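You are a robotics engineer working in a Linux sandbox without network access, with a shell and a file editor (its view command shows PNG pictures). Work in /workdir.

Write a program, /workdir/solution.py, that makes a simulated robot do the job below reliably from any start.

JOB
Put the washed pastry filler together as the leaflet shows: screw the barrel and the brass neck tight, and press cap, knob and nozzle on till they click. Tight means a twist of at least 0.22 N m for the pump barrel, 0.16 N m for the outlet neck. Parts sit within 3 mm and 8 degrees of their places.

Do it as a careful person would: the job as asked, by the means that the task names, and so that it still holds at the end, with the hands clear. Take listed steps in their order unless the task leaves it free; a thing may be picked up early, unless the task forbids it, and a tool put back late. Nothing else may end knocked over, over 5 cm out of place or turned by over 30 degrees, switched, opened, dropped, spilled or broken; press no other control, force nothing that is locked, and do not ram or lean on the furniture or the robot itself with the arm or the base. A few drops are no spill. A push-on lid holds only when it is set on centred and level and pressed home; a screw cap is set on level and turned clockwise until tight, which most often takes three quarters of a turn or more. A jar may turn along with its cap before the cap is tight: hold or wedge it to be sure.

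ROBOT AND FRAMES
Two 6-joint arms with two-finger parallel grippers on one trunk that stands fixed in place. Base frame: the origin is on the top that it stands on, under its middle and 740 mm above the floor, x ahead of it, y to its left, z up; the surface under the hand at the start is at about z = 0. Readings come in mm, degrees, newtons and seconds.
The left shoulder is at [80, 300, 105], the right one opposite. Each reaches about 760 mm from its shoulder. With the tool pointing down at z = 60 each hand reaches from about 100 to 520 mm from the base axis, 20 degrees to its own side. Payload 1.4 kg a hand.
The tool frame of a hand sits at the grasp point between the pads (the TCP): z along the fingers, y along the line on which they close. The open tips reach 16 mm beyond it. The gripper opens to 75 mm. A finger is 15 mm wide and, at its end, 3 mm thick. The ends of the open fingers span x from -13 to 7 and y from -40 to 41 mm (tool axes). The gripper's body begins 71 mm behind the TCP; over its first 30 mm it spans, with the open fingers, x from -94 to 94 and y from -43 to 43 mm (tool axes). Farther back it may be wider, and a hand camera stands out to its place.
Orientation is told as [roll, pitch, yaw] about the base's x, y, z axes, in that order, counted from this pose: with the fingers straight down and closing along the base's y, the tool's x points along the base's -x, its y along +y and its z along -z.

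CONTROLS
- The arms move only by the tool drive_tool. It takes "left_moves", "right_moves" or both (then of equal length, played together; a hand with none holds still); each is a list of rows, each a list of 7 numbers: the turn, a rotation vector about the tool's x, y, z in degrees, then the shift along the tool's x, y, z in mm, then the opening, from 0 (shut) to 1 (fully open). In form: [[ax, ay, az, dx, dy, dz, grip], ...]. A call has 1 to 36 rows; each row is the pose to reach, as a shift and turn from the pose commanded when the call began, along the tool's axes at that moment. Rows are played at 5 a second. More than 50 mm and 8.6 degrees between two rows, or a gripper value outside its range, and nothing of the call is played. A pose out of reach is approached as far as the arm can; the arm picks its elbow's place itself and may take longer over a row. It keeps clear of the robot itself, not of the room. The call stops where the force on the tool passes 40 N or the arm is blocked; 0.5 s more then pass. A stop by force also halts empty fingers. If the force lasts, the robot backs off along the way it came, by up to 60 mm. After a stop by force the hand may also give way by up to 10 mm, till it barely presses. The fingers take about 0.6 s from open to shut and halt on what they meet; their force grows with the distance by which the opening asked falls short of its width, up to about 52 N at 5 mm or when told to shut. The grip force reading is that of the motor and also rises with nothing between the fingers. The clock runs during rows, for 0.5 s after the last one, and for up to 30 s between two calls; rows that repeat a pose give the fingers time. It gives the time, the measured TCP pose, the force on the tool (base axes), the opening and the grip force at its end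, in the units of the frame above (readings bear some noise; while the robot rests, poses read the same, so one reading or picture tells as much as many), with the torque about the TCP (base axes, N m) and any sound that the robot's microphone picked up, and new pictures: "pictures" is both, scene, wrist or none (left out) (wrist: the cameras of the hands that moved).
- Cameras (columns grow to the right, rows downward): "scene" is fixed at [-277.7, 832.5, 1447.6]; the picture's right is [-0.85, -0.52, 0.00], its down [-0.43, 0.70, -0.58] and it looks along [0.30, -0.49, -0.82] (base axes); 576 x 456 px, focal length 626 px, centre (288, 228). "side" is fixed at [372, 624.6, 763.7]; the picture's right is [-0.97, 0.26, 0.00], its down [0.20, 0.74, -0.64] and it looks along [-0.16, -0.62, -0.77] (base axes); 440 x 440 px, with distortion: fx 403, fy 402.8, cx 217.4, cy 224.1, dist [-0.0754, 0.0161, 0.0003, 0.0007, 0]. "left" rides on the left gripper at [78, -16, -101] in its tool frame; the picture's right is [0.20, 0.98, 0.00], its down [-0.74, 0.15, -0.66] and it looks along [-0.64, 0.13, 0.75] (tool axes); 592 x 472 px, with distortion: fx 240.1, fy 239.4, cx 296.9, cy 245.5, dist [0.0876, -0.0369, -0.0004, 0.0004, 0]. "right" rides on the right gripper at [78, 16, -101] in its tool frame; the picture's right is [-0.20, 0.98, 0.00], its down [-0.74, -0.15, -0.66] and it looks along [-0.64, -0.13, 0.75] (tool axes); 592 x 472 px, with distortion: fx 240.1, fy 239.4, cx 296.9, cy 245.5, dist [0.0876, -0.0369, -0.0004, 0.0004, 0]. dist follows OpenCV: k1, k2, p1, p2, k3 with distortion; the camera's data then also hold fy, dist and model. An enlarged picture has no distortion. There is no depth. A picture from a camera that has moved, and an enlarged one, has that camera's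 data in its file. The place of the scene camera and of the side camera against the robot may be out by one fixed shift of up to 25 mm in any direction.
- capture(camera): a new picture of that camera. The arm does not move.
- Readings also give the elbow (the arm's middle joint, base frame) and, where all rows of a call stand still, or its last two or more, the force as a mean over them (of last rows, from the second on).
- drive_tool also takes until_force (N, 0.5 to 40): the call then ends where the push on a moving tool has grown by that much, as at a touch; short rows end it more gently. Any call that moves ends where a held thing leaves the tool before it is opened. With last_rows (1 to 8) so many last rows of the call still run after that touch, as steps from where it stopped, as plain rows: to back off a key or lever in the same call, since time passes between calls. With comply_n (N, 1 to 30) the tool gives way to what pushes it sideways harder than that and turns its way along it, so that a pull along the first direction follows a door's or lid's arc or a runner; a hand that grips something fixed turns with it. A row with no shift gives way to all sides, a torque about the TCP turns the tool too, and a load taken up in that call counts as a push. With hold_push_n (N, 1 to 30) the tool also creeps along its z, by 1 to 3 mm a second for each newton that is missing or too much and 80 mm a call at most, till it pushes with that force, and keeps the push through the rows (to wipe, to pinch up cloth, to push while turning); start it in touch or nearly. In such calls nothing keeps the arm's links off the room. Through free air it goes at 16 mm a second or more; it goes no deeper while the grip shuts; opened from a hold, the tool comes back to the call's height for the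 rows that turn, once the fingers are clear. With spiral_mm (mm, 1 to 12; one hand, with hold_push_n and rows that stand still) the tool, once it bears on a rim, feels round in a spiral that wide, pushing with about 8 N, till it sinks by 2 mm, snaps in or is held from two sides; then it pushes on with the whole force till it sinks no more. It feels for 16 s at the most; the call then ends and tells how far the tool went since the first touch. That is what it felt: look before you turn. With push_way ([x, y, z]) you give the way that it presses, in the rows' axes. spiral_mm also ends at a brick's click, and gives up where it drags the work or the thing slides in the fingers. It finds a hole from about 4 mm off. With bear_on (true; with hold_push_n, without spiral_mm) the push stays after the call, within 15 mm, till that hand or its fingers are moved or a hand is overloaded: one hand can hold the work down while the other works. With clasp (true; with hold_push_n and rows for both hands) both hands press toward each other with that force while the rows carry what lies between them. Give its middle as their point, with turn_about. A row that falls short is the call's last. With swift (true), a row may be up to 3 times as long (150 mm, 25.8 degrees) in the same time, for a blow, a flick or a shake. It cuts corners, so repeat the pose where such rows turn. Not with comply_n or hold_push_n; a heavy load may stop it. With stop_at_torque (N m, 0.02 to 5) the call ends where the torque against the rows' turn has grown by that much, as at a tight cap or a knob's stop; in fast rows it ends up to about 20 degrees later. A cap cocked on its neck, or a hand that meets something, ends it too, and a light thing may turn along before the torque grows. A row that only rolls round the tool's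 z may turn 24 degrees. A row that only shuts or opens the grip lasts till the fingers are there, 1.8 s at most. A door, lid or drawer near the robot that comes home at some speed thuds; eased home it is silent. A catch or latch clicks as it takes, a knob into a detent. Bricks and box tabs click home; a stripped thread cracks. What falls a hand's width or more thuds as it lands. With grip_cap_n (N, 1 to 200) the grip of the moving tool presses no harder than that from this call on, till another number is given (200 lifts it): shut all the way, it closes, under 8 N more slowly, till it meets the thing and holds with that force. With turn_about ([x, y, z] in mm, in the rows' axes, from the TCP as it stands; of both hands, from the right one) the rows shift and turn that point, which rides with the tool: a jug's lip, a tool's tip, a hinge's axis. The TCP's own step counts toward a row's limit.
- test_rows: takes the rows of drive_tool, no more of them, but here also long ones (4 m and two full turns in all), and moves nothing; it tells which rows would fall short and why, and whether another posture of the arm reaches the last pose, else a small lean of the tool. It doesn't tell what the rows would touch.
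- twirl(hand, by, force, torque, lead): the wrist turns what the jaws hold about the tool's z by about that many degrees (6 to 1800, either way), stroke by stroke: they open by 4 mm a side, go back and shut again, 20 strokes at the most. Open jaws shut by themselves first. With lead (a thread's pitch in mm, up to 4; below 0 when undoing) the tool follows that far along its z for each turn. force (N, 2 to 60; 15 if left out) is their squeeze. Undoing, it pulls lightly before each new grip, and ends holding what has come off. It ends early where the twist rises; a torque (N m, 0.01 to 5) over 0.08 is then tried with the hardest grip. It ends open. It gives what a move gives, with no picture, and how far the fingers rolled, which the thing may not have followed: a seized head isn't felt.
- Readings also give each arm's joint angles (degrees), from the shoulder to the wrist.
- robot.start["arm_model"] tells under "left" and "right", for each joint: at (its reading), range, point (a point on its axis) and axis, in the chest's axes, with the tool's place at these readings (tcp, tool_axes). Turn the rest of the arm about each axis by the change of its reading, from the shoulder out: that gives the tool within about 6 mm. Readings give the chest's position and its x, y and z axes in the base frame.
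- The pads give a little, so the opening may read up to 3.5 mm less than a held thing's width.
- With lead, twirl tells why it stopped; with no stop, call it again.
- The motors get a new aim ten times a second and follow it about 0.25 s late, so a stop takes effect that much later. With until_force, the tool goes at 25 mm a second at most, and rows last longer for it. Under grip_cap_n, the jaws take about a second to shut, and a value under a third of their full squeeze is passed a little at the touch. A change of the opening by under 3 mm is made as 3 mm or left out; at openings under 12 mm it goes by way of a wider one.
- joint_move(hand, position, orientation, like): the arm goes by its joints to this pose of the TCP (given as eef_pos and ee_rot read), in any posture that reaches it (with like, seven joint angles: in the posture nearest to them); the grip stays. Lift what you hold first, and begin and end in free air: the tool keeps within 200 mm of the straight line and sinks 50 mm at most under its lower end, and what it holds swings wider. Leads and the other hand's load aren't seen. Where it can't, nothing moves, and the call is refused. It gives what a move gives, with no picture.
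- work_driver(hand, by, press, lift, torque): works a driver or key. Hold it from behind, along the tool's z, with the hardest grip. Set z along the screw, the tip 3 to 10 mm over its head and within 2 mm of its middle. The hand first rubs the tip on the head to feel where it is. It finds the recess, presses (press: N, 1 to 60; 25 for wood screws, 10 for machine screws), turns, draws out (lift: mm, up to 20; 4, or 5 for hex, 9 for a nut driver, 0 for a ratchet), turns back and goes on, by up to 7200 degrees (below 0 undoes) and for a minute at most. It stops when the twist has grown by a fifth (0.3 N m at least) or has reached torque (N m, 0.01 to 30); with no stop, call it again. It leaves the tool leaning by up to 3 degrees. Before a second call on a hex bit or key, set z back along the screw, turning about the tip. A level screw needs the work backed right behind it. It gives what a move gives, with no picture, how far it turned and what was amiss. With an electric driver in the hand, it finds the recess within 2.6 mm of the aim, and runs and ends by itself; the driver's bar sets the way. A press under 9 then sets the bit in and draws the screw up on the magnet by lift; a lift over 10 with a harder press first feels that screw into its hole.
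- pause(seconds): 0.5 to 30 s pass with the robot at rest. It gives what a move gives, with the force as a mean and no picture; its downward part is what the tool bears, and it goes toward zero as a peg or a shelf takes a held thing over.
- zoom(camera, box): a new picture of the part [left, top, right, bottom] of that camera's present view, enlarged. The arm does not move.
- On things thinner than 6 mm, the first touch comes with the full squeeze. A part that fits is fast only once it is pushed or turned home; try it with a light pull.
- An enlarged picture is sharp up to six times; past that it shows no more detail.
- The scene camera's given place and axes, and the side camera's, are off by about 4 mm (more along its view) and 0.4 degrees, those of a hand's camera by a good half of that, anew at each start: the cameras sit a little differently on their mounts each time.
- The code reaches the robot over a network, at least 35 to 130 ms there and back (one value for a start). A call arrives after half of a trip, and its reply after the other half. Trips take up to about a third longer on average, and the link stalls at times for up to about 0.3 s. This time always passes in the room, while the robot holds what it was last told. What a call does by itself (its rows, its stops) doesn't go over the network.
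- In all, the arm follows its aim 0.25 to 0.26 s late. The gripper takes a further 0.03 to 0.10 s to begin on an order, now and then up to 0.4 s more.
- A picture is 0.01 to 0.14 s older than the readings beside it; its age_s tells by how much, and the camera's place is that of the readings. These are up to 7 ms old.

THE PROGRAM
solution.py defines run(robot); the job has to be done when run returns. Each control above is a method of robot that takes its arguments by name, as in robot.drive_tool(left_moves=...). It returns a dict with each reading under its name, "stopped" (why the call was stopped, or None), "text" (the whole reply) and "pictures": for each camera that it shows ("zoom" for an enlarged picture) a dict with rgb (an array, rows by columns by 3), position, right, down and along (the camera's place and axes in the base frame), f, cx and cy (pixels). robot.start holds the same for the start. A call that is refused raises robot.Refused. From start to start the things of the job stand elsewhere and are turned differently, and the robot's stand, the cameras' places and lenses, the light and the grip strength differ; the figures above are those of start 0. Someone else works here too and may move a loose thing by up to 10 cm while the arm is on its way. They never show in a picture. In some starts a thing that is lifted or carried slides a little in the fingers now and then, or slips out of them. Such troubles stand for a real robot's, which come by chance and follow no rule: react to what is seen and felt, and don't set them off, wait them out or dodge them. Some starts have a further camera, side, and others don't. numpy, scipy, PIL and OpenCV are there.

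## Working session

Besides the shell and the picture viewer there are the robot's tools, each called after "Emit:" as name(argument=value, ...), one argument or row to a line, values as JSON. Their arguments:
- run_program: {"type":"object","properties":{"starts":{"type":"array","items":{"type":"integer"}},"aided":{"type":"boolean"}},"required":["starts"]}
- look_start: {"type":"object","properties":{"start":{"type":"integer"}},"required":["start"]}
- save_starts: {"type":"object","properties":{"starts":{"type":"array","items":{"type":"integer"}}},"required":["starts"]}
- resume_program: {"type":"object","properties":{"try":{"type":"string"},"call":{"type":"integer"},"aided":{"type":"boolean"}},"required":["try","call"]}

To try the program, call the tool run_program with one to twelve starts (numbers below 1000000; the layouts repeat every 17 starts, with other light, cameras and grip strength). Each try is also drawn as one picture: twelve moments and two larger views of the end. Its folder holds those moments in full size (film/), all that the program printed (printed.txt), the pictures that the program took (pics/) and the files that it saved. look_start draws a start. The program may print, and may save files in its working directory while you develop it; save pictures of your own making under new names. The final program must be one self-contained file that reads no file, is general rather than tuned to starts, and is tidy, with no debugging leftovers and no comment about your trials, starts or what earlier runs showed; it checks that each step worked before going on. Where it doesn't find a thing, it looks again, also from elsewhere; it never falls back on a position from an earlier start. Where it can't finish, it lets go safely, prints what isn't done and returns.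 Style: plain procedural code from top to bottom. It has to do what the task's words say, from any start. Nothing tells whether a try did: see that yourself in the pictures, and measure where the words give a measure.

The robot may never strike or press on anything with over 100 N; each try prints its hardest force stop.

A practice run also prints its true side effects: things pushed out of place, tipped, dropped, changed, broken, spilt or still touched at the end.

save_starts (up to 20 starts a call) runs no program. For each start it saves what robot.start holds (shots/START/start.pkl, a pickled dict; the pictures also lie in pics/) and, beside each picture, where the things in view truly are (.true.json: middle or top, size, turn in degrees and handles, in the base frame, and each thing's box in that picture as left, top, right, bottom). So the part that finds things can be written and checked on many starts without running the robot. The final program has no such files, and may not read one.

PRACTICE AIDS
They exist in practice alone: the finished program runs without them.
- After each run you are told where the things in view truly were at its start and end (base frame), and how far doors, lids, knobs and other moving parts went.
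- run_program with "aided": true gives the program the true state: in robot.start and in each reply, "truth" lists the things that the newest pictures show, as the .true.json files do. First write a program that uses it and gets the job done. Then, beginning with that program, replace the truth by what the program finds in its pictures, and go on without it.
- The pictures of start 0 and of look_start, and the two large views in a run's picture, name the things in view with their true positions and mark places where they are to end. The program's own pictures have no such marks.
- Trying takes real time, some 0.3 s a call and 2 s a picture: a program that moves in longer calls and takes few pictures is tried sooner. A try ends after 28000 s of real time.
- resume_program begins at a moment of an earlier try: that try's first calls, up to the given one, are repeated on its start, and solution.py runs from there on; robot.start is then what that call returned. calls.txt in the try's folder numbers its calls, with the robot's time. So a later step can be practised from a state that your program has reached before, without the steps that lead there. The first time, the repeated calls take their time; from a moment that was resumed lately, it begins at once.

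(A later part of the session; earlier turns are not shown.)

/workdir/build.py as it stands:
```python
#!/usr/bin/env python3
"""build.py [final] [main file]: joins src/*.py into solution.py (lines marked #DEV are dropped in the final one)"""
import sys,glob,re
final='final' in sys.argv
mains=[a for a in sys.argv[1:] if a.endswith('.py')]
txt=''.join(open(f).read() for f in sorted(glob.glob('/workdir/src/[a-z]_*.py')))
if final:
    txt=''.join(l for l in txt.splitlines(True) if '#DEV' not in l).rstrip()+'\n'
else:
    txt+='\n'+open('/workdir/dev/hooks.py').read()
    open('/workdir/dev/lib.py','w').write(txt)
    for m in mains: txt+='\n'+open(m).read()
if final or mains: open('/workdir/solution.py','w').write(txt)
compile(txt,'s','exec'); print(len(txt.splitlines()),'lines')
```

View /workdir/runs/044_start144/film.png

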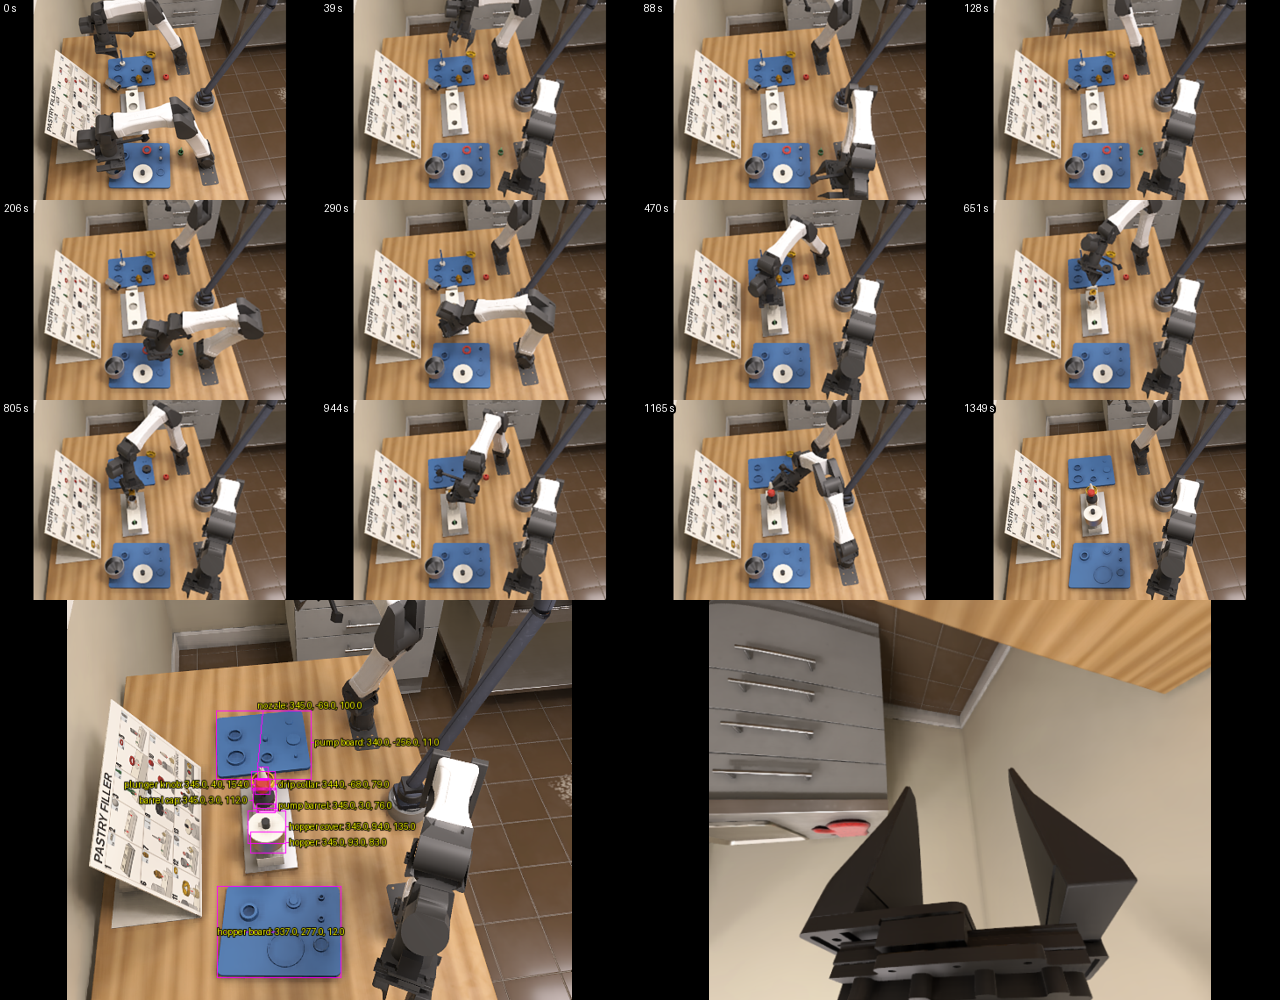

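```bash
cd /workdir && head -c 1500 runs/044_start144/calls.txt; echo; echo ...; grep -c . runs/044_start144/calls.txt; cut -c1-60 runs/044_start144/calls.txt | sed -n 200,215p; ls runs/044_start144/pics | wc -l; ls runs/044_start144/pics | head -80 | tr '\n' ' '; cat dev/mont.py
```

```text
1 1.4 s drive_tool
2 3.9 s drive_tool
3 3.9 s capture
4 4.1 s zoom
5 5.9 s drive_tool
6 5.9 s capture
7 6.0 s zoom
8 7.8 s drive_tool
9 7.8 s capture
10 7.9 s zoom
11 9.9 s drive_tool
12 11.2 s drive_tool
13 13.6 s drive_tool
14 13.7 s capture
15 13.7 s zoom
16 15.5 s drive_tool
17 15.6 s capture
18 15.6 s zoom
19 17.4 s drive_tool
20 17.5 s capture
21 17.5 s zoom
22 19.5 s drive_tool
23 23.7 s drive_tool
24 23.7 s zoom
25 29.4 s drive_tool
26 33.6 s drive_tool
27 33.6 s zoom
28 38.8 s drive_tool
29 38.8 s zoom
30 43.9 s drive_tool
31 46.8 s drive_tool
32 46.8 s zoom
33 52.1 s drive_tool
34 54.5 s drive_tool
35 54.6 s zoom
36 58.1 s drive_tool
37 61.0 s drive_tool
38 61.0 s zoom
39 64.1 s drive_tool
40 64.2 s zoom
41 69.5 s drive_tool
42 69.5 s zoom
43 72.8 s drive_tool
44 76.0 s drive_tool
45 76.1 s zoom
46 79.8 s drive_tool
47 82.6 s drive_tool
48 82.6 s zoom
49 84.5 s drive_tool
50 84.6 s zoom
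51 88.3 s drive_tool
52 88.3 s zoom
53 91.9 s drive_tool
54 91.9 s zoom
55 94.4 s drive_tool
56 94.5 s zoom
57 97.3 s drive_tool
58 97.4 s zoom
59 99.7 s drive_tool
60 99.8 s zoom
61 103.0 s drive_tool
62 103.1 s zoom
63 106.5 s drive_tool
64 109.4 s drive_tool
65 109.4 s zoom
66 111.5 s drive_tool
67 111.5 s zoom
68 114.9 s drive_tool
69 114.9 s zoom
70 117.3 s drive_tool
71 117.4 s zoom
72 121.2 s drive_tool
73 121.3 s zoom
74 124.0 s drive_tool
75 124.1 s zoom
76 128.0 s drive_tool
77 128.0 s zoom
78 131.3 s drive_tool
79 131.4 s zoom
80 155.8 s drive_tool
81 158.7 s drive_tool
82
...
778
200 320.1 s drive_tool
201 320.2 s zoom
202 321.3 s drive_tool
203 322.2 s drive_tool
204 323.2 s drive_tool
205 324.6 s drive_tool
206 325.9 s drive_tool
207 327.8 s drive_tool
208 327.8 s zoom
209 332.7 s drive_tool
210 336.2 s drive_tool
211 336.2 s zoom
212 338.1 s drive_tool
213 338.2 s zoom
214 355.0 s drive_tool
215 356.4 s drive_tool
402
000_left.json 000_left.png 000_right.json 000_right.png 000_scene.json 000_scene.png 000_side.json 000_side.png 003_left.json 003_left.png 004_zoom.json 004_zoom.png 007_left.json 007_left.png 008_zoom.json 008_zoom.png 010_left.json 010_left.png 011_zoom.json 011_zoom.png 016_right.json 016_right.png 017_zoom.json 017_zoom.png 019_right.json 019_right.png 020_zoom.json 020_zoom.png 023_right.json 023_right.png 024_zoom.json 024_zoom.png 028_zoom.json 028_zoom.png 032_zoom.json 032_zoom.png 035_zoom.json 035_zoom.png 039_zoom.json 039_zoom.png 043_zoom.json 043_zoom.png 047_zoom.json 047_zoom.png 050_zoom.json 050_zoom.png 053_zoom.json 053_zoom.png 057_zoom.json 057_zoom.png 061_zoom.json 061_zoom.png 063_zoom.json 063_zoom.png 066_zoom.json 066_zoom.png 068_zoom.json 068_zoom.png 071_zoom.json 071_zoom.png 073_zoom.json 073_zoom.png 076_zoom.json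 076_zoom.png 078_zoom.json 078_zoom.png 082_zoom.json 082_zoom.png 084_zoom.json 084_zoom.png 087_zoom.json 087_zoom.png 089_zoom.json 089_zoom.png 092_zoom.json 092_zoom.png 094_zoom.json 094_zoom.png 097_zoom.json 097_zoom.png import sys,glob
from PIL import Image, ImageDraw
def mont(fs,out,cols=3,scale=1.0,label=True):
    ims=[Image.open(f).convert('RGB') if isinstance(f,str) else (f if isinstance(f,Image.Image) else Image.fromarray(f)) for f in fs]
    w=int(max(i.width for i in ims)*scale); h=int(max(i.height for i in ims)*scale)
    rows=(len(ims)+cols-1)//cols
    W=Image.new('RGB',(w*cols,h*rows))
    for k,i in enumerate(ims):
        if scale!=1: i=i.resize((int(i.width*scale),int(i.height*scale)),Image.LANCZOS)
        if label and isinstance(fs[k],str): ImageDraw.Draw(i).text((2,2),fs[k].split('/')[-1],fill=(255,255,0))
        W.paste(i,((k%cols)*w,(k//cols)*h))
    W.save(out)
if __name__=='__main__':
    mont(sys.argv[4:],sys.argv[1],int(sys.argv[2]),float(sys.argv[3]))
```

```bash
cd /workdir && python3 dev/mont.py /tmp/m144.png 8 0.33 $(ls runs/044_start144/pics/*zoom.png | awk -F/ '{n=$NF+0; if((n>=150&&n<=200)||(n>=715)) print}'); python3 -c "
from PIL import Image; print(Image.open('/tmp/m144.png').size)"
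```

```text
(1560, 942)
```

View /tmp/m144.png

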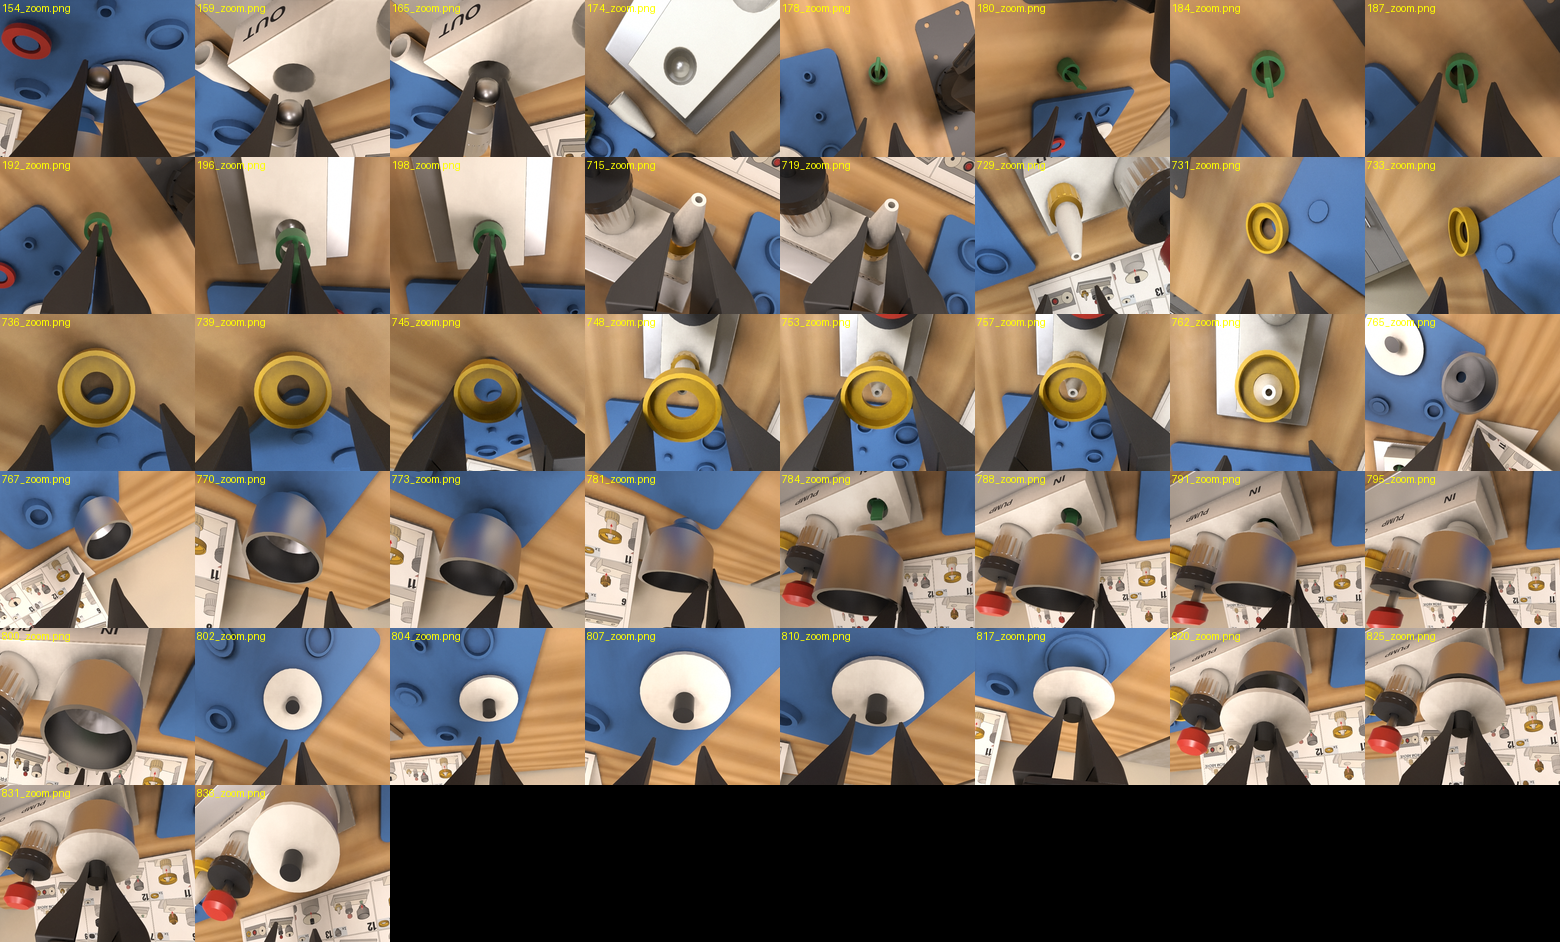

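```bash
cd /workdir && ls runs/044_start138/pics/*zoom.png | wc -l; python3 dev/mont.py /tmp/m138.png 12 0.22 $(ls runs/044_start138/pics/*zoom.png | sort -t/ -k4 -n | awk 'NR>40 && NR%3==0'); python3 dev/mont.py /tmp/m146.png 12 0.22 $(ls runs/044_start146/pics/*zoom.png | sort -t/ -k4 -n | awk 'NR>30 && NR%2==0')
```

```text
394
```

View /tmp/m138.png

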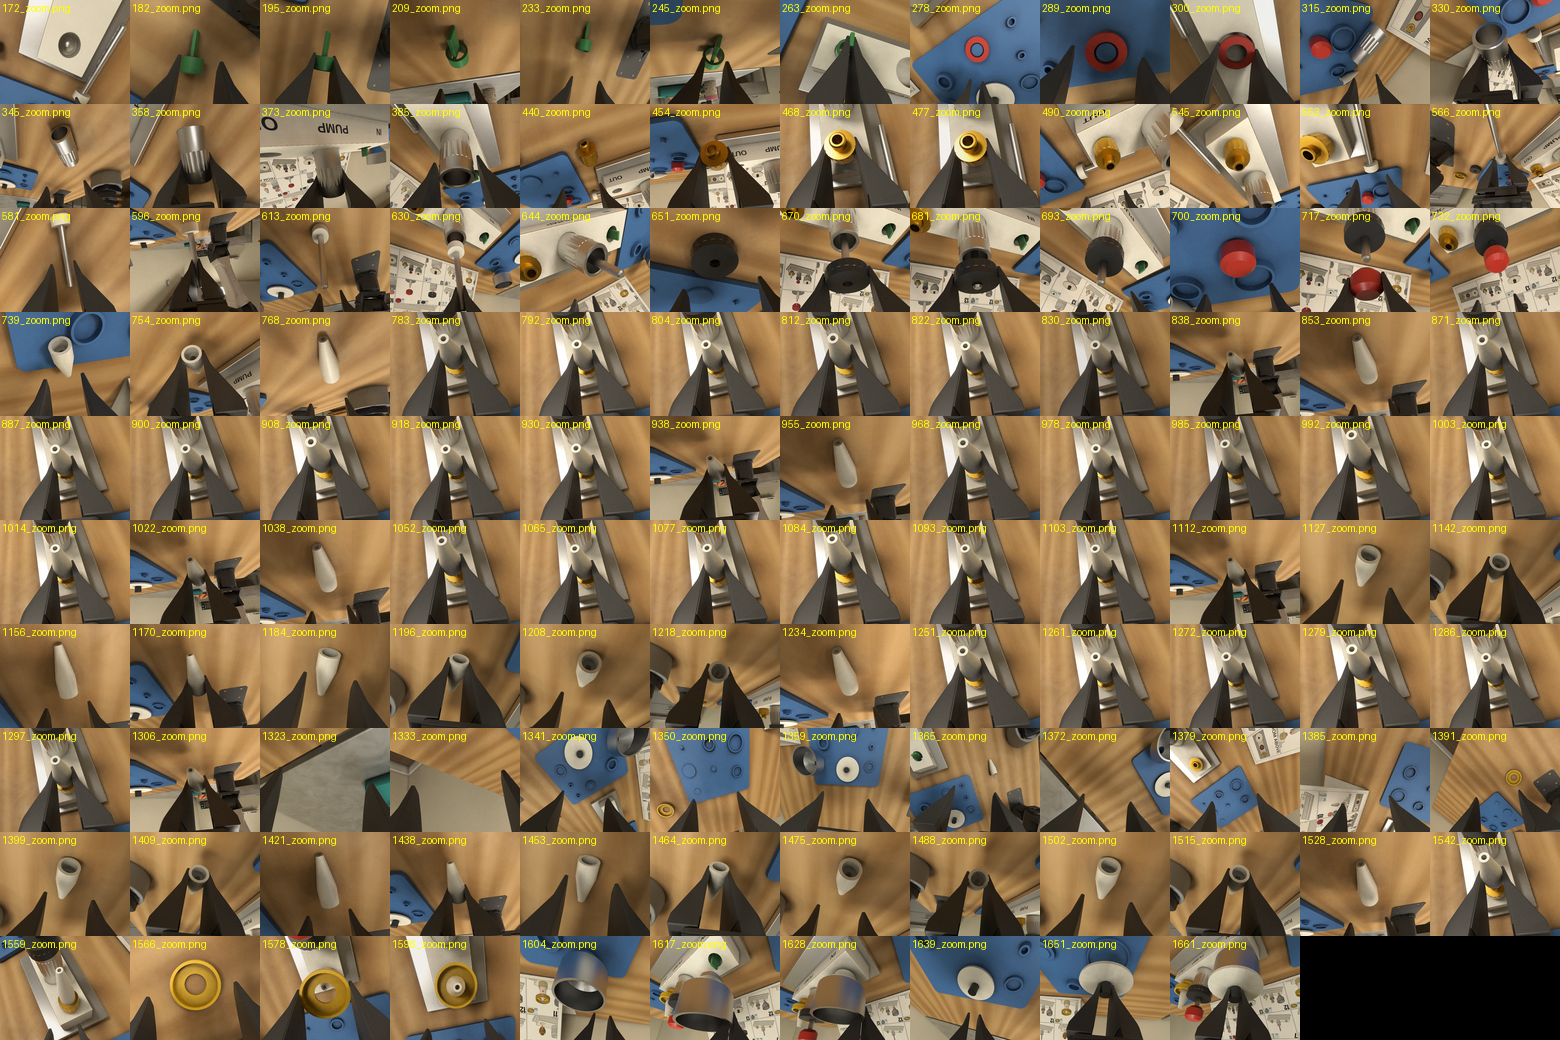

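View /tmp/m146.png

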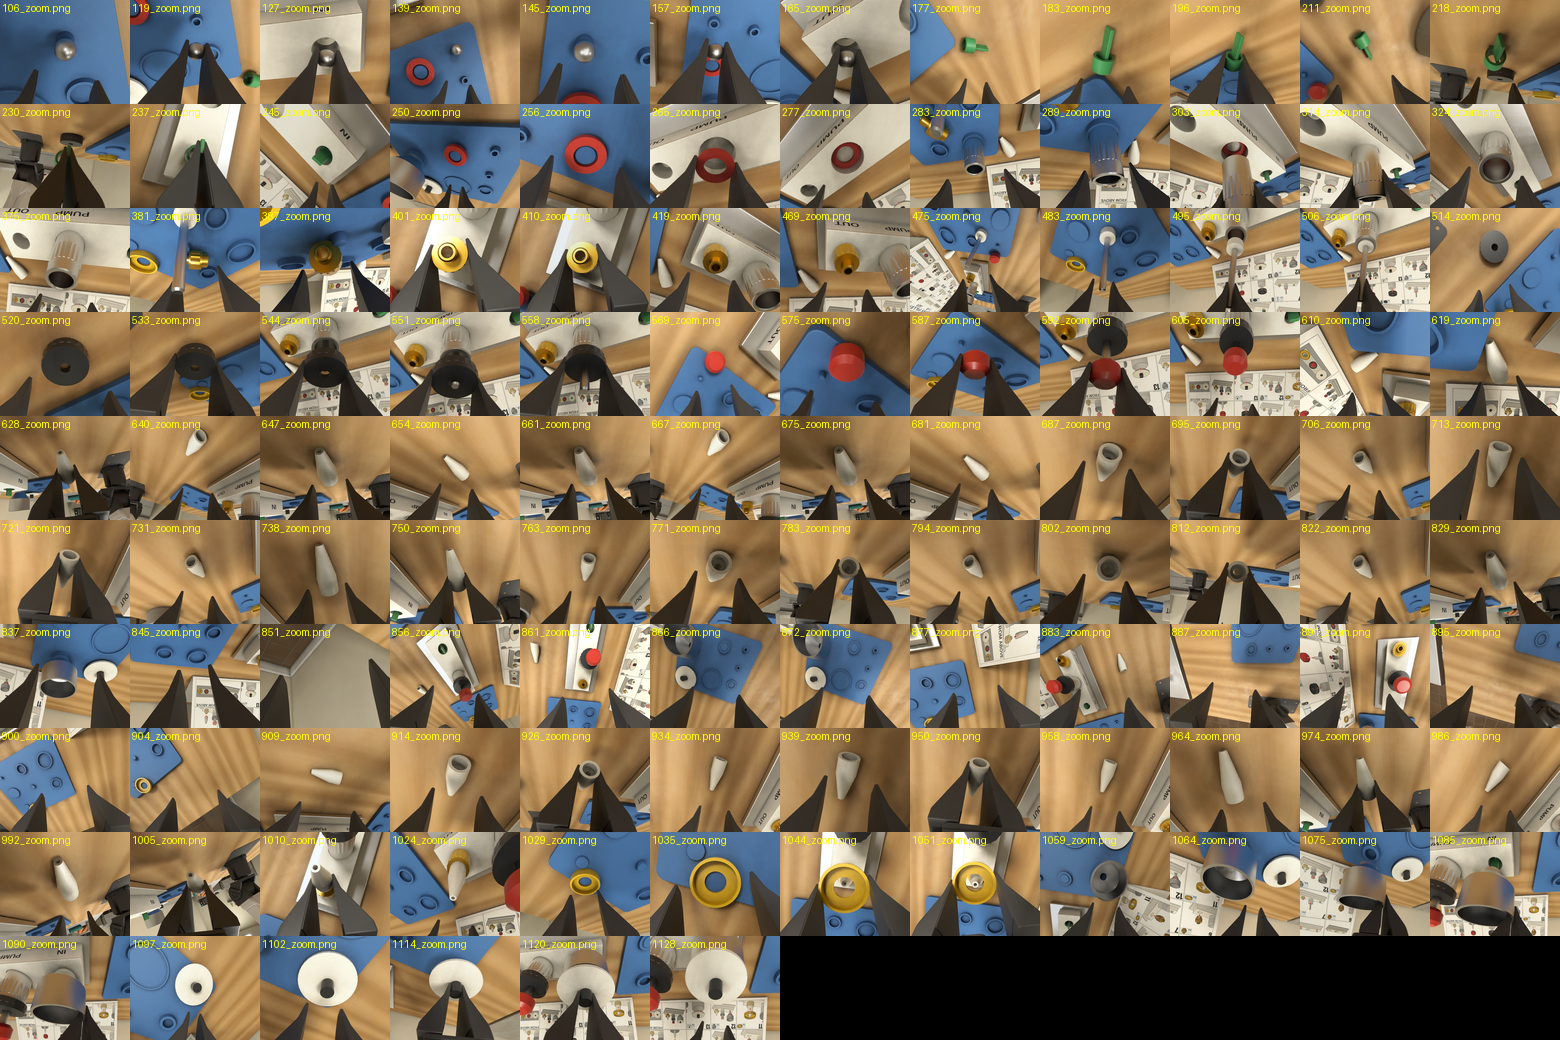

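```bash
cd /workdir && cat /tmp/st.py; python3 /tmp/st.py nozzle 2>&1 | tail -40
```

```text
import glob,re,sys,collections,numpy as np
num=lambda s:[float(v) for v in s.split()]
rows=collections.defaultdict(list)
for f in sorted(glob.glob('runs/0[234][0-9]_*/log.txt')):
    run=f.split('/')[1]
    if run[:3] not in ('026','029','031','035','036','038','041'): continue
    name=lean=None; cur=None; err=None
    for l in open(f):
        l=l.split('] ',1)[-1]
        m=re.match(r'plan (\S+(?: 2)?) (\w+) lean (-?\d+)',l)
        if m: name,lean=m.group(1),int(m.group(3)); cur=None
        m=re.search(r'see (\w+) .*\) \d+ \[([^\]]*)\] tilt',l)
        if m: err=num(m.group(2))
        if ' held ' in l:
            if cur is None: cur=[]; rows[name].append((run,lean,cur))
            cur.append([])
        m=re.match(r'\s*depth (\S+)',l)
        if m and cur: cur[-1].append((float(m.group(1)),err))
for name in sys.argv[1:]:
    print('==',name,len(rows[name]))
    E=collections.defaultdict(list)
    for run,lean,goes in rows[name]:
        for g in goes[:1]:
            if g and g[0][1]: E[lean].append(g[0][1]+[g[0][0],len(goes)])
    for lean in sorted(E): a=np.array(E[lean]); print('  lean',lean,len(a),'err mean',a[:,:3].mean(0).round(1),'sd',a[:,:3].std(0).round(1),'first depth med %.1f'%np.median(a[:,3]),'first ok %.2f'%(a[:,3]>2.7).mean(),'goes %.2f'%a[:,4].mean())
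    n=0
    for run,lean,goes in rows[name]:
        if len(goes)>(2 if name=='cap' else 1) and n<14: n+=1; print('   ',run,lean,' | '.join(' '.join('%.1f(%.1f)'%(d,d+e[2]) for d,e in g) for g in goes))
== nozzle 76
  lean -58 2 err mean [-0.6  0.6  0.6] sd [0.2 0.2 0.4] first depth med 3.7 first ok 1.00 goes 1.00
  lean 51 10 err mean [0.1 0.2 1.8] sd [0.6 0.3 0.3] first depth med 2.6 first ok 0.40 goes 1.10
  lean 58 63 err mean [0.3 0.1 2.2] sd [1.4 0.7 0.7] first depth med 0.4 first ok 0.13 goes 2.11
    026_start37 51 0.6(2.2) 0.6(2.3) -0.8(0.3) | 3.5(5.3)
    026_start44 58 -1.1(0.2) -4.7(0.2) -4.5(1.2) | 2.2(3.2) 5.8(6.2)
    029_start51 58 -0.2(2.2) -0.0(2.2) -1.6(0.2) | -0.0(2.3) -0.0(2.2) 0.1(2.2) | -0.0(2.2) -0.0(2.2) -1.5(0.2) | 3.0(5.2)
    029_start62 58 -1.0(-0.3) -0.9(-0.2) -0.9(-0.2) | -1.2(-0.2) -1.2(-0.2) -1.2(-0.3) | -1.3(-0.3) -1.2(-0.2) -1.8(-0.2) | -0.3(1.8) -0.6(1.8) 1.6(3.8)
    029_start62 58 -1.6(-0.3) -1.4(-0.3) -1.4(-0.2) | -2.0(-0.2) -1.4(-0.2) -2.1(-0.3) | -1.5(-0.2) -1.0(-0.2) -2.1(-0.2) | 1.4(3.8) 3.0(5.8)
    029_start64 58 -1.1(2.1) 2.4(5.1) 1.7(4.1) | -1.9(1.1) -1.4(2.0) -2.0(1.1) | -1.3(2.1) -1.5(2.0) -2.3(1.1) | -1.7(1.1) -1.3(2.1) -1.8(1.1)
    029_start64 58 -1.2(2.0) -1.6(2.0) 1.2(4.0) | -2.8(0.0) -3.0(0.0) 1.2(4.0) | -2.2(1.0) -2.2(1.1) 1.2(4.1) | -3.2(-0.0) -3.2(0.1) 1.0(4.0)
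    029_start64 58 -0.0(3.0) 2.5(6.0) -1.7(1.0) | -2.3(1.1) -2.5(1.0) -2.1(1.0) | 1.1(4.0) 3.6(7.0)
    029_start65 58 -1.9(1.1) -1.1(2.2) -1.3(2.2) | -2.8(0.1) -2.9(0.1) -1.4(2.2) | -2.3(1.1) -2.3(1.1) 1.1(4.1) | -3.1(0.1) -3.1(0.1) -1.6(2.1)
    029_start65 58 -2.2(1.2) -1.7(2.1) -2.9(0.1) | -2.1(1.1) -1.5(2.1) -1.8(2.1) | -2.1(1.2) -1.7(2.1) 0.8(4.2) | -3.0(0.2) -3.2(0.1) -2.9(0.1)
    029_start65 58 -1.7(2.2) -1.7(2.1) -0.4(3.1) | -3.1(0.2) -3.2(0.1) -1.9(1.2) | -1.5(2.2) -1.5(2.1) -3.0(0.1) | -1.9(1.2) -1.8(2.1) -2.9(0.2)
    029_start65 58 -1.6(2.2) -1.4(2.2) -1.5(2.1) | -3.0(0.1) -3.0(0.2) -2.0(1.2) | 1.4(5.2) 3.8(7.2)
    031_start70 58 0.4(2.1) 0.4(2.2) 1.4(3.2) | 0.2(2.1) 0.2(2.2) 1.6(3.2) | 1.6(3.2) 3.5(5.2)
    031_start78 58 0.4(2.1) 0.1(2.1) 2.5(4.1) | -1.1(0.2) -1.4(0.1) -1.1(0.1) | 2.9(4.2)
```

```bash
cd /workdir && sed -i "s/('026','029','031','035','036','038','041')/('042',)/" /tmp/st.py && python3 /tmp/st.py nozzle; for f in runs/042_*/log.txt; do echo $f $(grep -c "plan nozzle" $f); done; grep -n "nozzle\|'neck'" src/b_shapes.py
```

```text
== nozzle 13
  lean 58 11 err mean [-0.1  0.3  0. ] sd [0.5 0.3 0.6] first depth med 3.7 first ok 1.00 goes 1.00
runs/042_start124/log.txt 1
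runs/042_start125/log.txt 1
runs/042_start126/log.txt 1
runs/042_start127/log.txt 2
runs/042_start128/log.txt 2
runs/042_start129/log.txt 6
runs/042_start130/log.txt 2
runs/042_start131/log.txt 0
runs/042_start132/log.txt 2
runs/042_start133/log.txt 2
runs/042_start134/log.txt 2
runs/042_start135/log.txt 2
87:    'neck': turned([(4.7, 0), (11.8, 0), (11.8, 11), (16, 11), (16, 33), (8, 33), (8, 44), (6.9, 45), (4.7, 45)]),
91:    'nozzle': turned([(8.1, 0), (11.6, 0), (11.6, 20), (4.25, 55), (2.1, 55), (4, 13), (8.1, 13)]),
108:    'neck': ('yellow', [0, 90]),
113:    'nozzle': ('white', [0, 101]),
```

```bash
cd /workdir && python3 dev/mont.py /tmp/m138b.png 4 0.66 $(ls runs/044_start138/pics/*zoom.png | sort -t/ -k4 -n | awk -F/ '{n=$NF+0; if((n>=775&&n<=800)||(n>=1530&&n<=1550)) print}')
```

```text
(no output)
```

View /tmp/m138b.png

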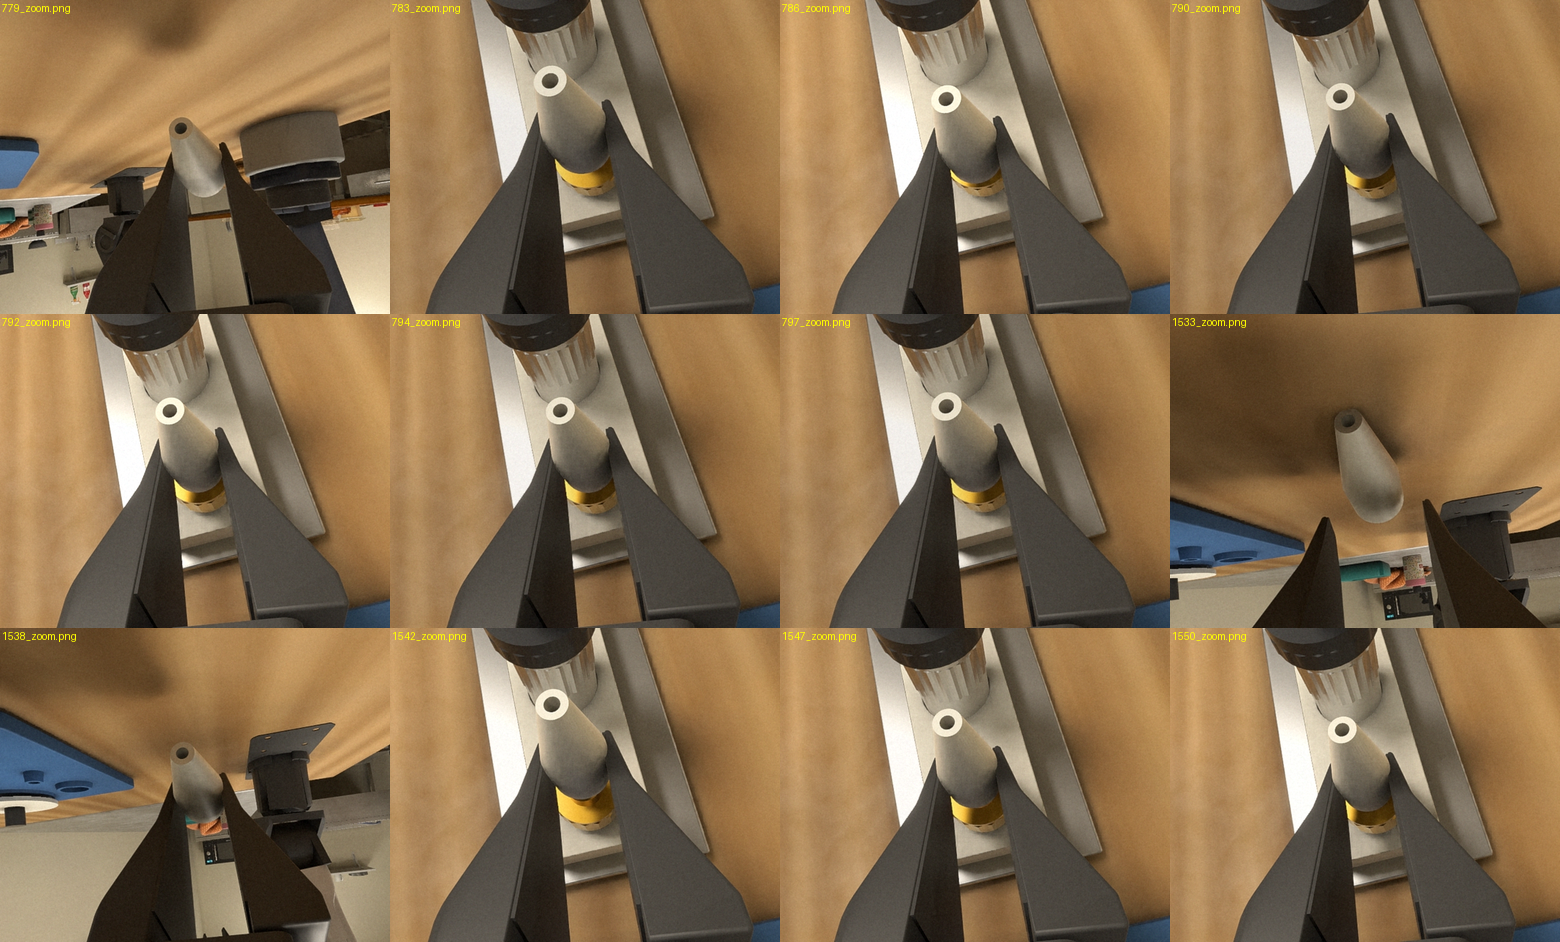

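```bash
cd /workdir && python3 build.py exp/none.py && grep -v "^   reach" runs/042_start129/log.txt | awk '/CP .* nozzle/{p=1} /DONE nozzle/{p=0} p' | cut -c1-170 | head -90
```

```text
2445 lines
[524|1356] == CP 524 nozzle 
[529|1368] inspect nozzle [431.5 -23.3 9.7] [0.4 0.7 0.2] tilt 100/101
[529|1379] plan nozzle right lean 66 G [9.6 0.0 17.4] first 14.33 last inf onward 47.28 48
[532|1387]   see nozzle (0.48 0.95 0.97 [0.7 0.0 0.1 0.0 1.1 0.0]) 1 [0.4 0.7 0.3] tilt 101/101
[533|1388]    reach [-1.4 -2.0 -4.5]
[534|1389]    reach [1.1 -0.1 -1.0]
[535|1390]    reach [-0.1 -1.1 0.2]
[536|1392]   see nozzle (0.28 0.93 0.27 [0.31 -0.08 -0.13 0.00 -0.02 0.00]) 1 [0.3 0.8 0.1] tilt 101/101
[537|1393]    reach [0.18 -0.36 0.77]
[538|1394]    reach [0.23 0.03 -0.10]
[538|1394]   close nozzle [-0.11 -0.10 0.20 0.10 -0.14 0.23]
[539|1395]   gap 20.70 23.00
[541|1400]   slid? [0.54 0.52 0.14 0.09 0.07 0.19 0.24 0.09 0.13]
[541|1400]   see nozzle (0.54 0.70 0.28 [-0.51 0.07 -0.69 -0.36 -0.01 0.08]) 1 [-0.6  0.9 -0.6] tilt 101/101
[541|1401]   set down [170.0 127.0 15.2] 0 48.01
[543|1416] STOP drive_tool stopped in row 6 (right hand): the held thing left the tool; the commanded pose is now the measured one
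[543|1416] HEARD thud
[543|1416] SLIPPED
[545|1418] == CP 545 nozzle 
[550|1430] inspect nozzle [254.0 168.2 27.5] 0
[564|1457] search nozzle 0 170 7 [310 373  21] yaw -75 tilt 101
[589|1518] search nozzle 140 400 12 [310 373  21] yaw -75 tilt 101
[594|1543] inspect nozzle [292.9 379.7 21.7] [-0.7  0.3  0.6] tilt 101/101
[594|1552] plan nozzle left lean -114 G [-9.6 0.0 6.6] first 10.61 last inf onward 51.89 48
[597|1565]   see nozzle (0.87 1 0.12 [0.47 -0.04 -0.14 -0.19 -0.13 -0.00]) 1 [-0.6  0.   0.9] tilt 101/101
[598|1566]    reach [0.19 -0.39 0.52]
[599|1568]    reach [-0.90 -0.16 -0.05]
[600|1569]   see nozzle (0.83 1 0.18 [0.11 0.17 0.06 0.07 0.04 0.00]) 1 [-0.7  0.1  0.8] tilt 101/101
[601|1571]    reach [-0.28 0.36 -0.01]
[602|1572]    reach [-1.3 1.0 -1.1]
[603|1573]    reach [-0.7 1.0 -1.2]
[604|1574]    reach [0.6 1.3 -0.4]
[605|1575]    reach [1.1 0.5 -0.3]
[605|1575]   close nozzle [-1.1 0.1 0.6 -0.1 -0.2 0.3]
[606|1577]   gap 21.10 23.00
[608|1582]   see nozzle (0.66 0.81 0.23 [-1.0 0.0 0.1 0.0 0.1 0.0]) 1 [-0.   0.1  0.9] tilt 101/100
[608|1582]   set down [170.0 127.0 15.2] 0 52.03
[609|1591] STOP drive_tool stopped in row 17 (left hand): the held thing left the tool; the commanded pose is now the measured one
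[609|1591] HEARD thud
[609|1591] SLIPPED
[611|1594] == CP 611 nozzle 
[615|1604] inspect nozzle [247.7 198.3 27.5] [-0.1 -0.3  0.9] tilt 101/101
[615|1614] plan nozzle left lean -114 G [-9.6 0.0 6.6] first 16.22 last inf onward 56.89 48
[618|1627]   base? 0.28
[618|1627]   see nozzle (0.35 1 0.17 [0.58 0.08 -0.20 -0.05 -0.13 0.01]) 1 [-0.2 -0.5  0.8] tilt 101/101
[619|1629]    reach [-0.14 -0.07 -0.70]
[620|1630]    reach [-1.0 -0.4 0.9]
[621|1632]   base? 0.42
[621|1632]   see nozzle (0.06 1 3.09 [0.76 0.77 -0.75 0.10 0.02 0.01]) 1 [-0.2 -0.6  0.7] tilt 101/101
[621|1632]   see nozzle (0.28 1 4.02 [5.3 -1.5 -5.3 0.1 1.4 -0.1]) 1 [-0.2 -0.6  0.7] tilt 101/101
[622|1634] == CP 622 nozzle 
[626|1645] inspect nozzle [225.3 207.9 9.5] [ 0.7 -1.5  2.2] tilt 101/101
[626|1655] plan nozzle left lean -114 G [-9.6 0.0 6.6] first 31.23 last inf onward 61.88 48
[629|1668]   base? 0.43
[629|1668]   see nozzle (0.07 1 1.61 [0.8 -1.6 -0.1 1.0 -0.2 -0.1]) 1 [ 0.7 -1.5  2.2] tilt 101/101
[629|1668]   see nozzle (0.33 1 2.45 [5.9 2.4 -4.4 -0.6 1.5 0.5]) 1 [ 0.7 -1.5  2.2] tilt 101/101
[630|1669] == CP 630 nozzle 
[634|1679] inspect nozzle [224.4 207.0 10.9] [-0.2 -0.3  1.3] tilt 101/101
[634|1695] plan nozzle left lean -129 G [-7.9 0.0 4.3] first 23.27 last inf onward 67.63 48
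[637|1712]   base? 0.31
[637|1712]   see nozzle (0.30 1 0.19 [0.38 -0.09 0.40 -0.29 0.06 0.01]) 1 [-0.2 -0.1  0.9] tilt 101/101
[638|1713]    reach [0.25 -0.40 0.29]
[639|1715]    reach [0.14 0.93 -0.50]
[640|1716]   see nozzle (0.31 1 0.22 [0.14 -0.09 0.21 0.04 -0.09 -0.00]) 2 [-0.1 -0.1  0.7] tilt 101/101
[641|1718]    reach [2.0 2.4 0.5]
[642|1720]    reach [1.6 0.3 -0.2]
[643|1721]    reach [1.2 -0.4 -0.0]
[644|1721]    reach [0.43 -0.52 -0.54]
[645|1723]    reach [-1.5 1.0 -0.0]
[646|1724]    reach [-1.7 1.3 -0.3]
[647|1724]    reach [-2.0 1.0 -0.4]
[648|1726]    reach [-1.6 0.8 -0.2]
[648|1726]   close nozzle [1.6 0.5 -0.6 -0.0 0.6 0.2]
[649|1728]   gap 20.70 23.00
[651|1733]   slid? [0.18 0.13 0.07 0.04 0.15 0.12 0.17 0.15 0.09]
[651|1733]   see nozzle (0.18 0.84 0.31 [-0.31 0.03 -0.85 0.59 0.89 -0.01]) 2 [-0.3  0.7 -0.1] tilt 99/99
[651|1733]   see nozzle (0.19 0.85 0.63 [-0.4 -0.0 -1.4 -2.9 4.6 0.1]) 2 [-0.3  0.7 -0.1] tilt 99/99
[651|1733]   set down [170.0 127.0 15.2] 0 67.67
[654|1755]   base? 0.36
[654|1755]   slid? [0.26 0.26 0.04 0.01 0.04 0.10 0.13 0.06 0.06]
[654|1755]   see nozzle (0.26 0.83 0.04 [-0.3 0.1 -0.5 0.4 1.0 0.0]) 1 [ 1.3 -0.6  0.7] tilt 99/99
[654|1756]   see nozzle (0.26 0.83 0.02 [-0.3 0.1 -0.5 0.4 1.0 0.0]) 1 [ 1.3 -0.6  0.7] tilt 99/99
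[655|1761]    reach [-0.3 -0.2 -1.0]
[658|1766] == CP 658 nozzle 
[662|1773]   base? 0.76
[662|1777] inspect nozzle [170.0 100.0 10.0] [0.4 0.3 1. ] tilt 101/101
[662|1779] plan nozzle right lean 58 G [8.8 0.0 18.7] first 17.18 last 13.47 onward 13.47 0
[666|1791]   see nozzle (0.63 1 1.09 [0.7 -1.0 -0.4 0.1 0.2 0.0]) 2 [-0.1 -0.5  0.4] tilt 101/101
[667|1792]    reach [-2.3 1.9 0.6]
[668|1793]    reach [0.4 1.2 0.3]
```

Emit:
run_program(
  starts=[138,146],
  aided=true,
)

```text
start 138: the program ran to its end; ended at 1706 s after 956 calls; force stops 0; side effects: none; picture: runs/045_start138/film.png
truly, at the start (base frame, mm): valve ball middle [263.0, 108.0, 27.0], turned -91.0 degrees; valve ball middle [264.0, 158.0, 27.0], turned -91.0 degrees; valve cage middle [151.0, 272.0, 10.0], turned 98.0 degrees; hopper middle [444.0, 200.0, 56.0], turned 71.0 degrees; hopper cover middle [338.0, 222.0, 27.0], turned -91.0 degrees; gasket middle [323.0, 117.0, 23.0], turned -91.0 degrees; piston middle [401.0, -179.0, 19.0], turned 179.0 degrees; drip collar middle [132.0, -458.0, 7.0], turned 159.0 degrees; pump barrel middle [456.0, -307.0, 32.0], turned 148.0 degrees; barrel cap middle [187.0, -353.0, 8.0], turned -173.0 degrees; plunger knob middle [370.0, -315.0, 25.0], turned -156.0 degrees; outlet neck middle [236.0, -214.0, 15.0], turned 94.0 degrees; nozzle middle [446.0, -407.0, 21.0], turned -48.0 degrees; pump board middle [340.0, -355.0, 11.0], turned -90.0 degrees; hopper board middle [349.0, 177.0, 12.0], turned -91.0 degrees; pastry filler base middle [345.0, -85.0, 25.0], turned -90.0 degrees
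truly, at the end (base frame, mm): valve ball middle [345.0, -170.0, 27.0], turned -123.0 degrees; valve ball middle [345.0, -8.0, 27.0], turned -108.0 degrees; valve cage middle [344.0, -8.0, 44.0], turned 22.0 degrees; hopper middle [345.0, -7.0, 83.0], turned 24.0 degrees; hopper cover middle [344.0, -7.0, 135.0], turned -127.0 degrees; gasket middle [345.0, -97.0, 37.0], turned 93.0 degrees; piston middle [344.0, -98.0, 96.0], turned 65.0 degrees; drip collar middle [344.0, -170.0, 79.0], turned 41.0 degrees; pump barrel middle [345.0, -98.0, 76.0], turned 171.0 degrees; barrel cap middle [345.0, -98.0, 112.0], turned -166.0 degrees; plunger knob middle [344.0, -98.0, 154.0], turned -120.0 degrees; outlet neck middle [345.0, -170.0, 62.0], turned 9.0 degrees; nozzle middle [345.0, -170.0, 100.0], turned -76.0 degrees; pump board middle [340.0, -355.0, 11.0], turned -90.0 degrees
The pastry filler is assembled.

start 146: the program ran to its end; ended at 1555 s after 842 calls; force stops 0; side effects: none; picture: runs/045_start146/film.png
truly, at the start (base frame, mm): valve ball middle [268.0, 306.0, 27.0], turned -89.0 degrees; valve ball middle [268.0, 356.0, 27.0], turned -89.0 degrees; valve cage middle [203.0, 499.0, 10.0], turned -117.0 degrees; hopper middle [423.0, 342.0, 56.0], turned -89.0 degrees; hopper cover middle [429.0, 445.0, 27.0], turned 20.0 degrees; gasket middle [328.0, 317.0, 23.0], turned -89.0 degrees; piston middle [299.0, -118.0, 70.0], turned 55.0 degrees; drip collar middle [289.0, -244.0, 19.0], turned -96.0 degrees; pump barrel middle [410.0, -105.0, 50.0], turned 90.0 degrees; barrel cap middle [163.0, -166.0, 8.0], turned -100.0 degrees; plunger knob middle [259.0, -54.0, 25.0], turned -105.0 degrees; outlet neck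 middle [353.0, -164.0, 28.0], turned 125.0 degrees; nozzle middle [439.0, -30.0, 9.0], turned 97.0 degrees; hopper board middle [353.0, 377.0, 12.0], turned -89.0 degrees; pump board middle [340.0, -155.0, 11.0], turned -90.0 degrees; pastry filler base middle [345.0, 115.0, 25.0], turned -90.0 degrees
truly, at the end (base frame, mm): valve ball middle [345.0, 31.0, 27.0], turned -108.0 degrees; valve ball middle [345.0, 193.0, 27.0], turned -164.0 degrees; valve cage middle [344.0, 193.0, 44.0], turned -20.0 degrees; hopper middle [345.0, 193.0, 83.0], turned -115.0 degrees; hopper cover middle [344.0, 193.0, 135.0], turned -31.0 degrees; gasket middle [344.0, 102.0, 36.0], turned -56.0 degrees; piston middle [345.0, 103.0, 96.0], turned 83.0 degrees; drip collar middle [345.0, 31.0, 79.0], turned -101.0 degrees; pump barrel middle [345.0, 103.0, 76.0], turned 91.0 degrees; barrel cap middle [345.0, 103.0, 112.0], turned -50.0 degrees; plunger knob middle [345.0, 103.0, 154.0], turned -83.0 degrees; outlet neck middle [345.0, 31.0, 62.0], turned -53.0 degrees; nozzle middle [345.0, 31.0, 100.0], turned 95.0 degrees; hopper board middle [353.0, 377.0, 12.0], turned -89.0 degrees
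The pastry filler is assembled.
```

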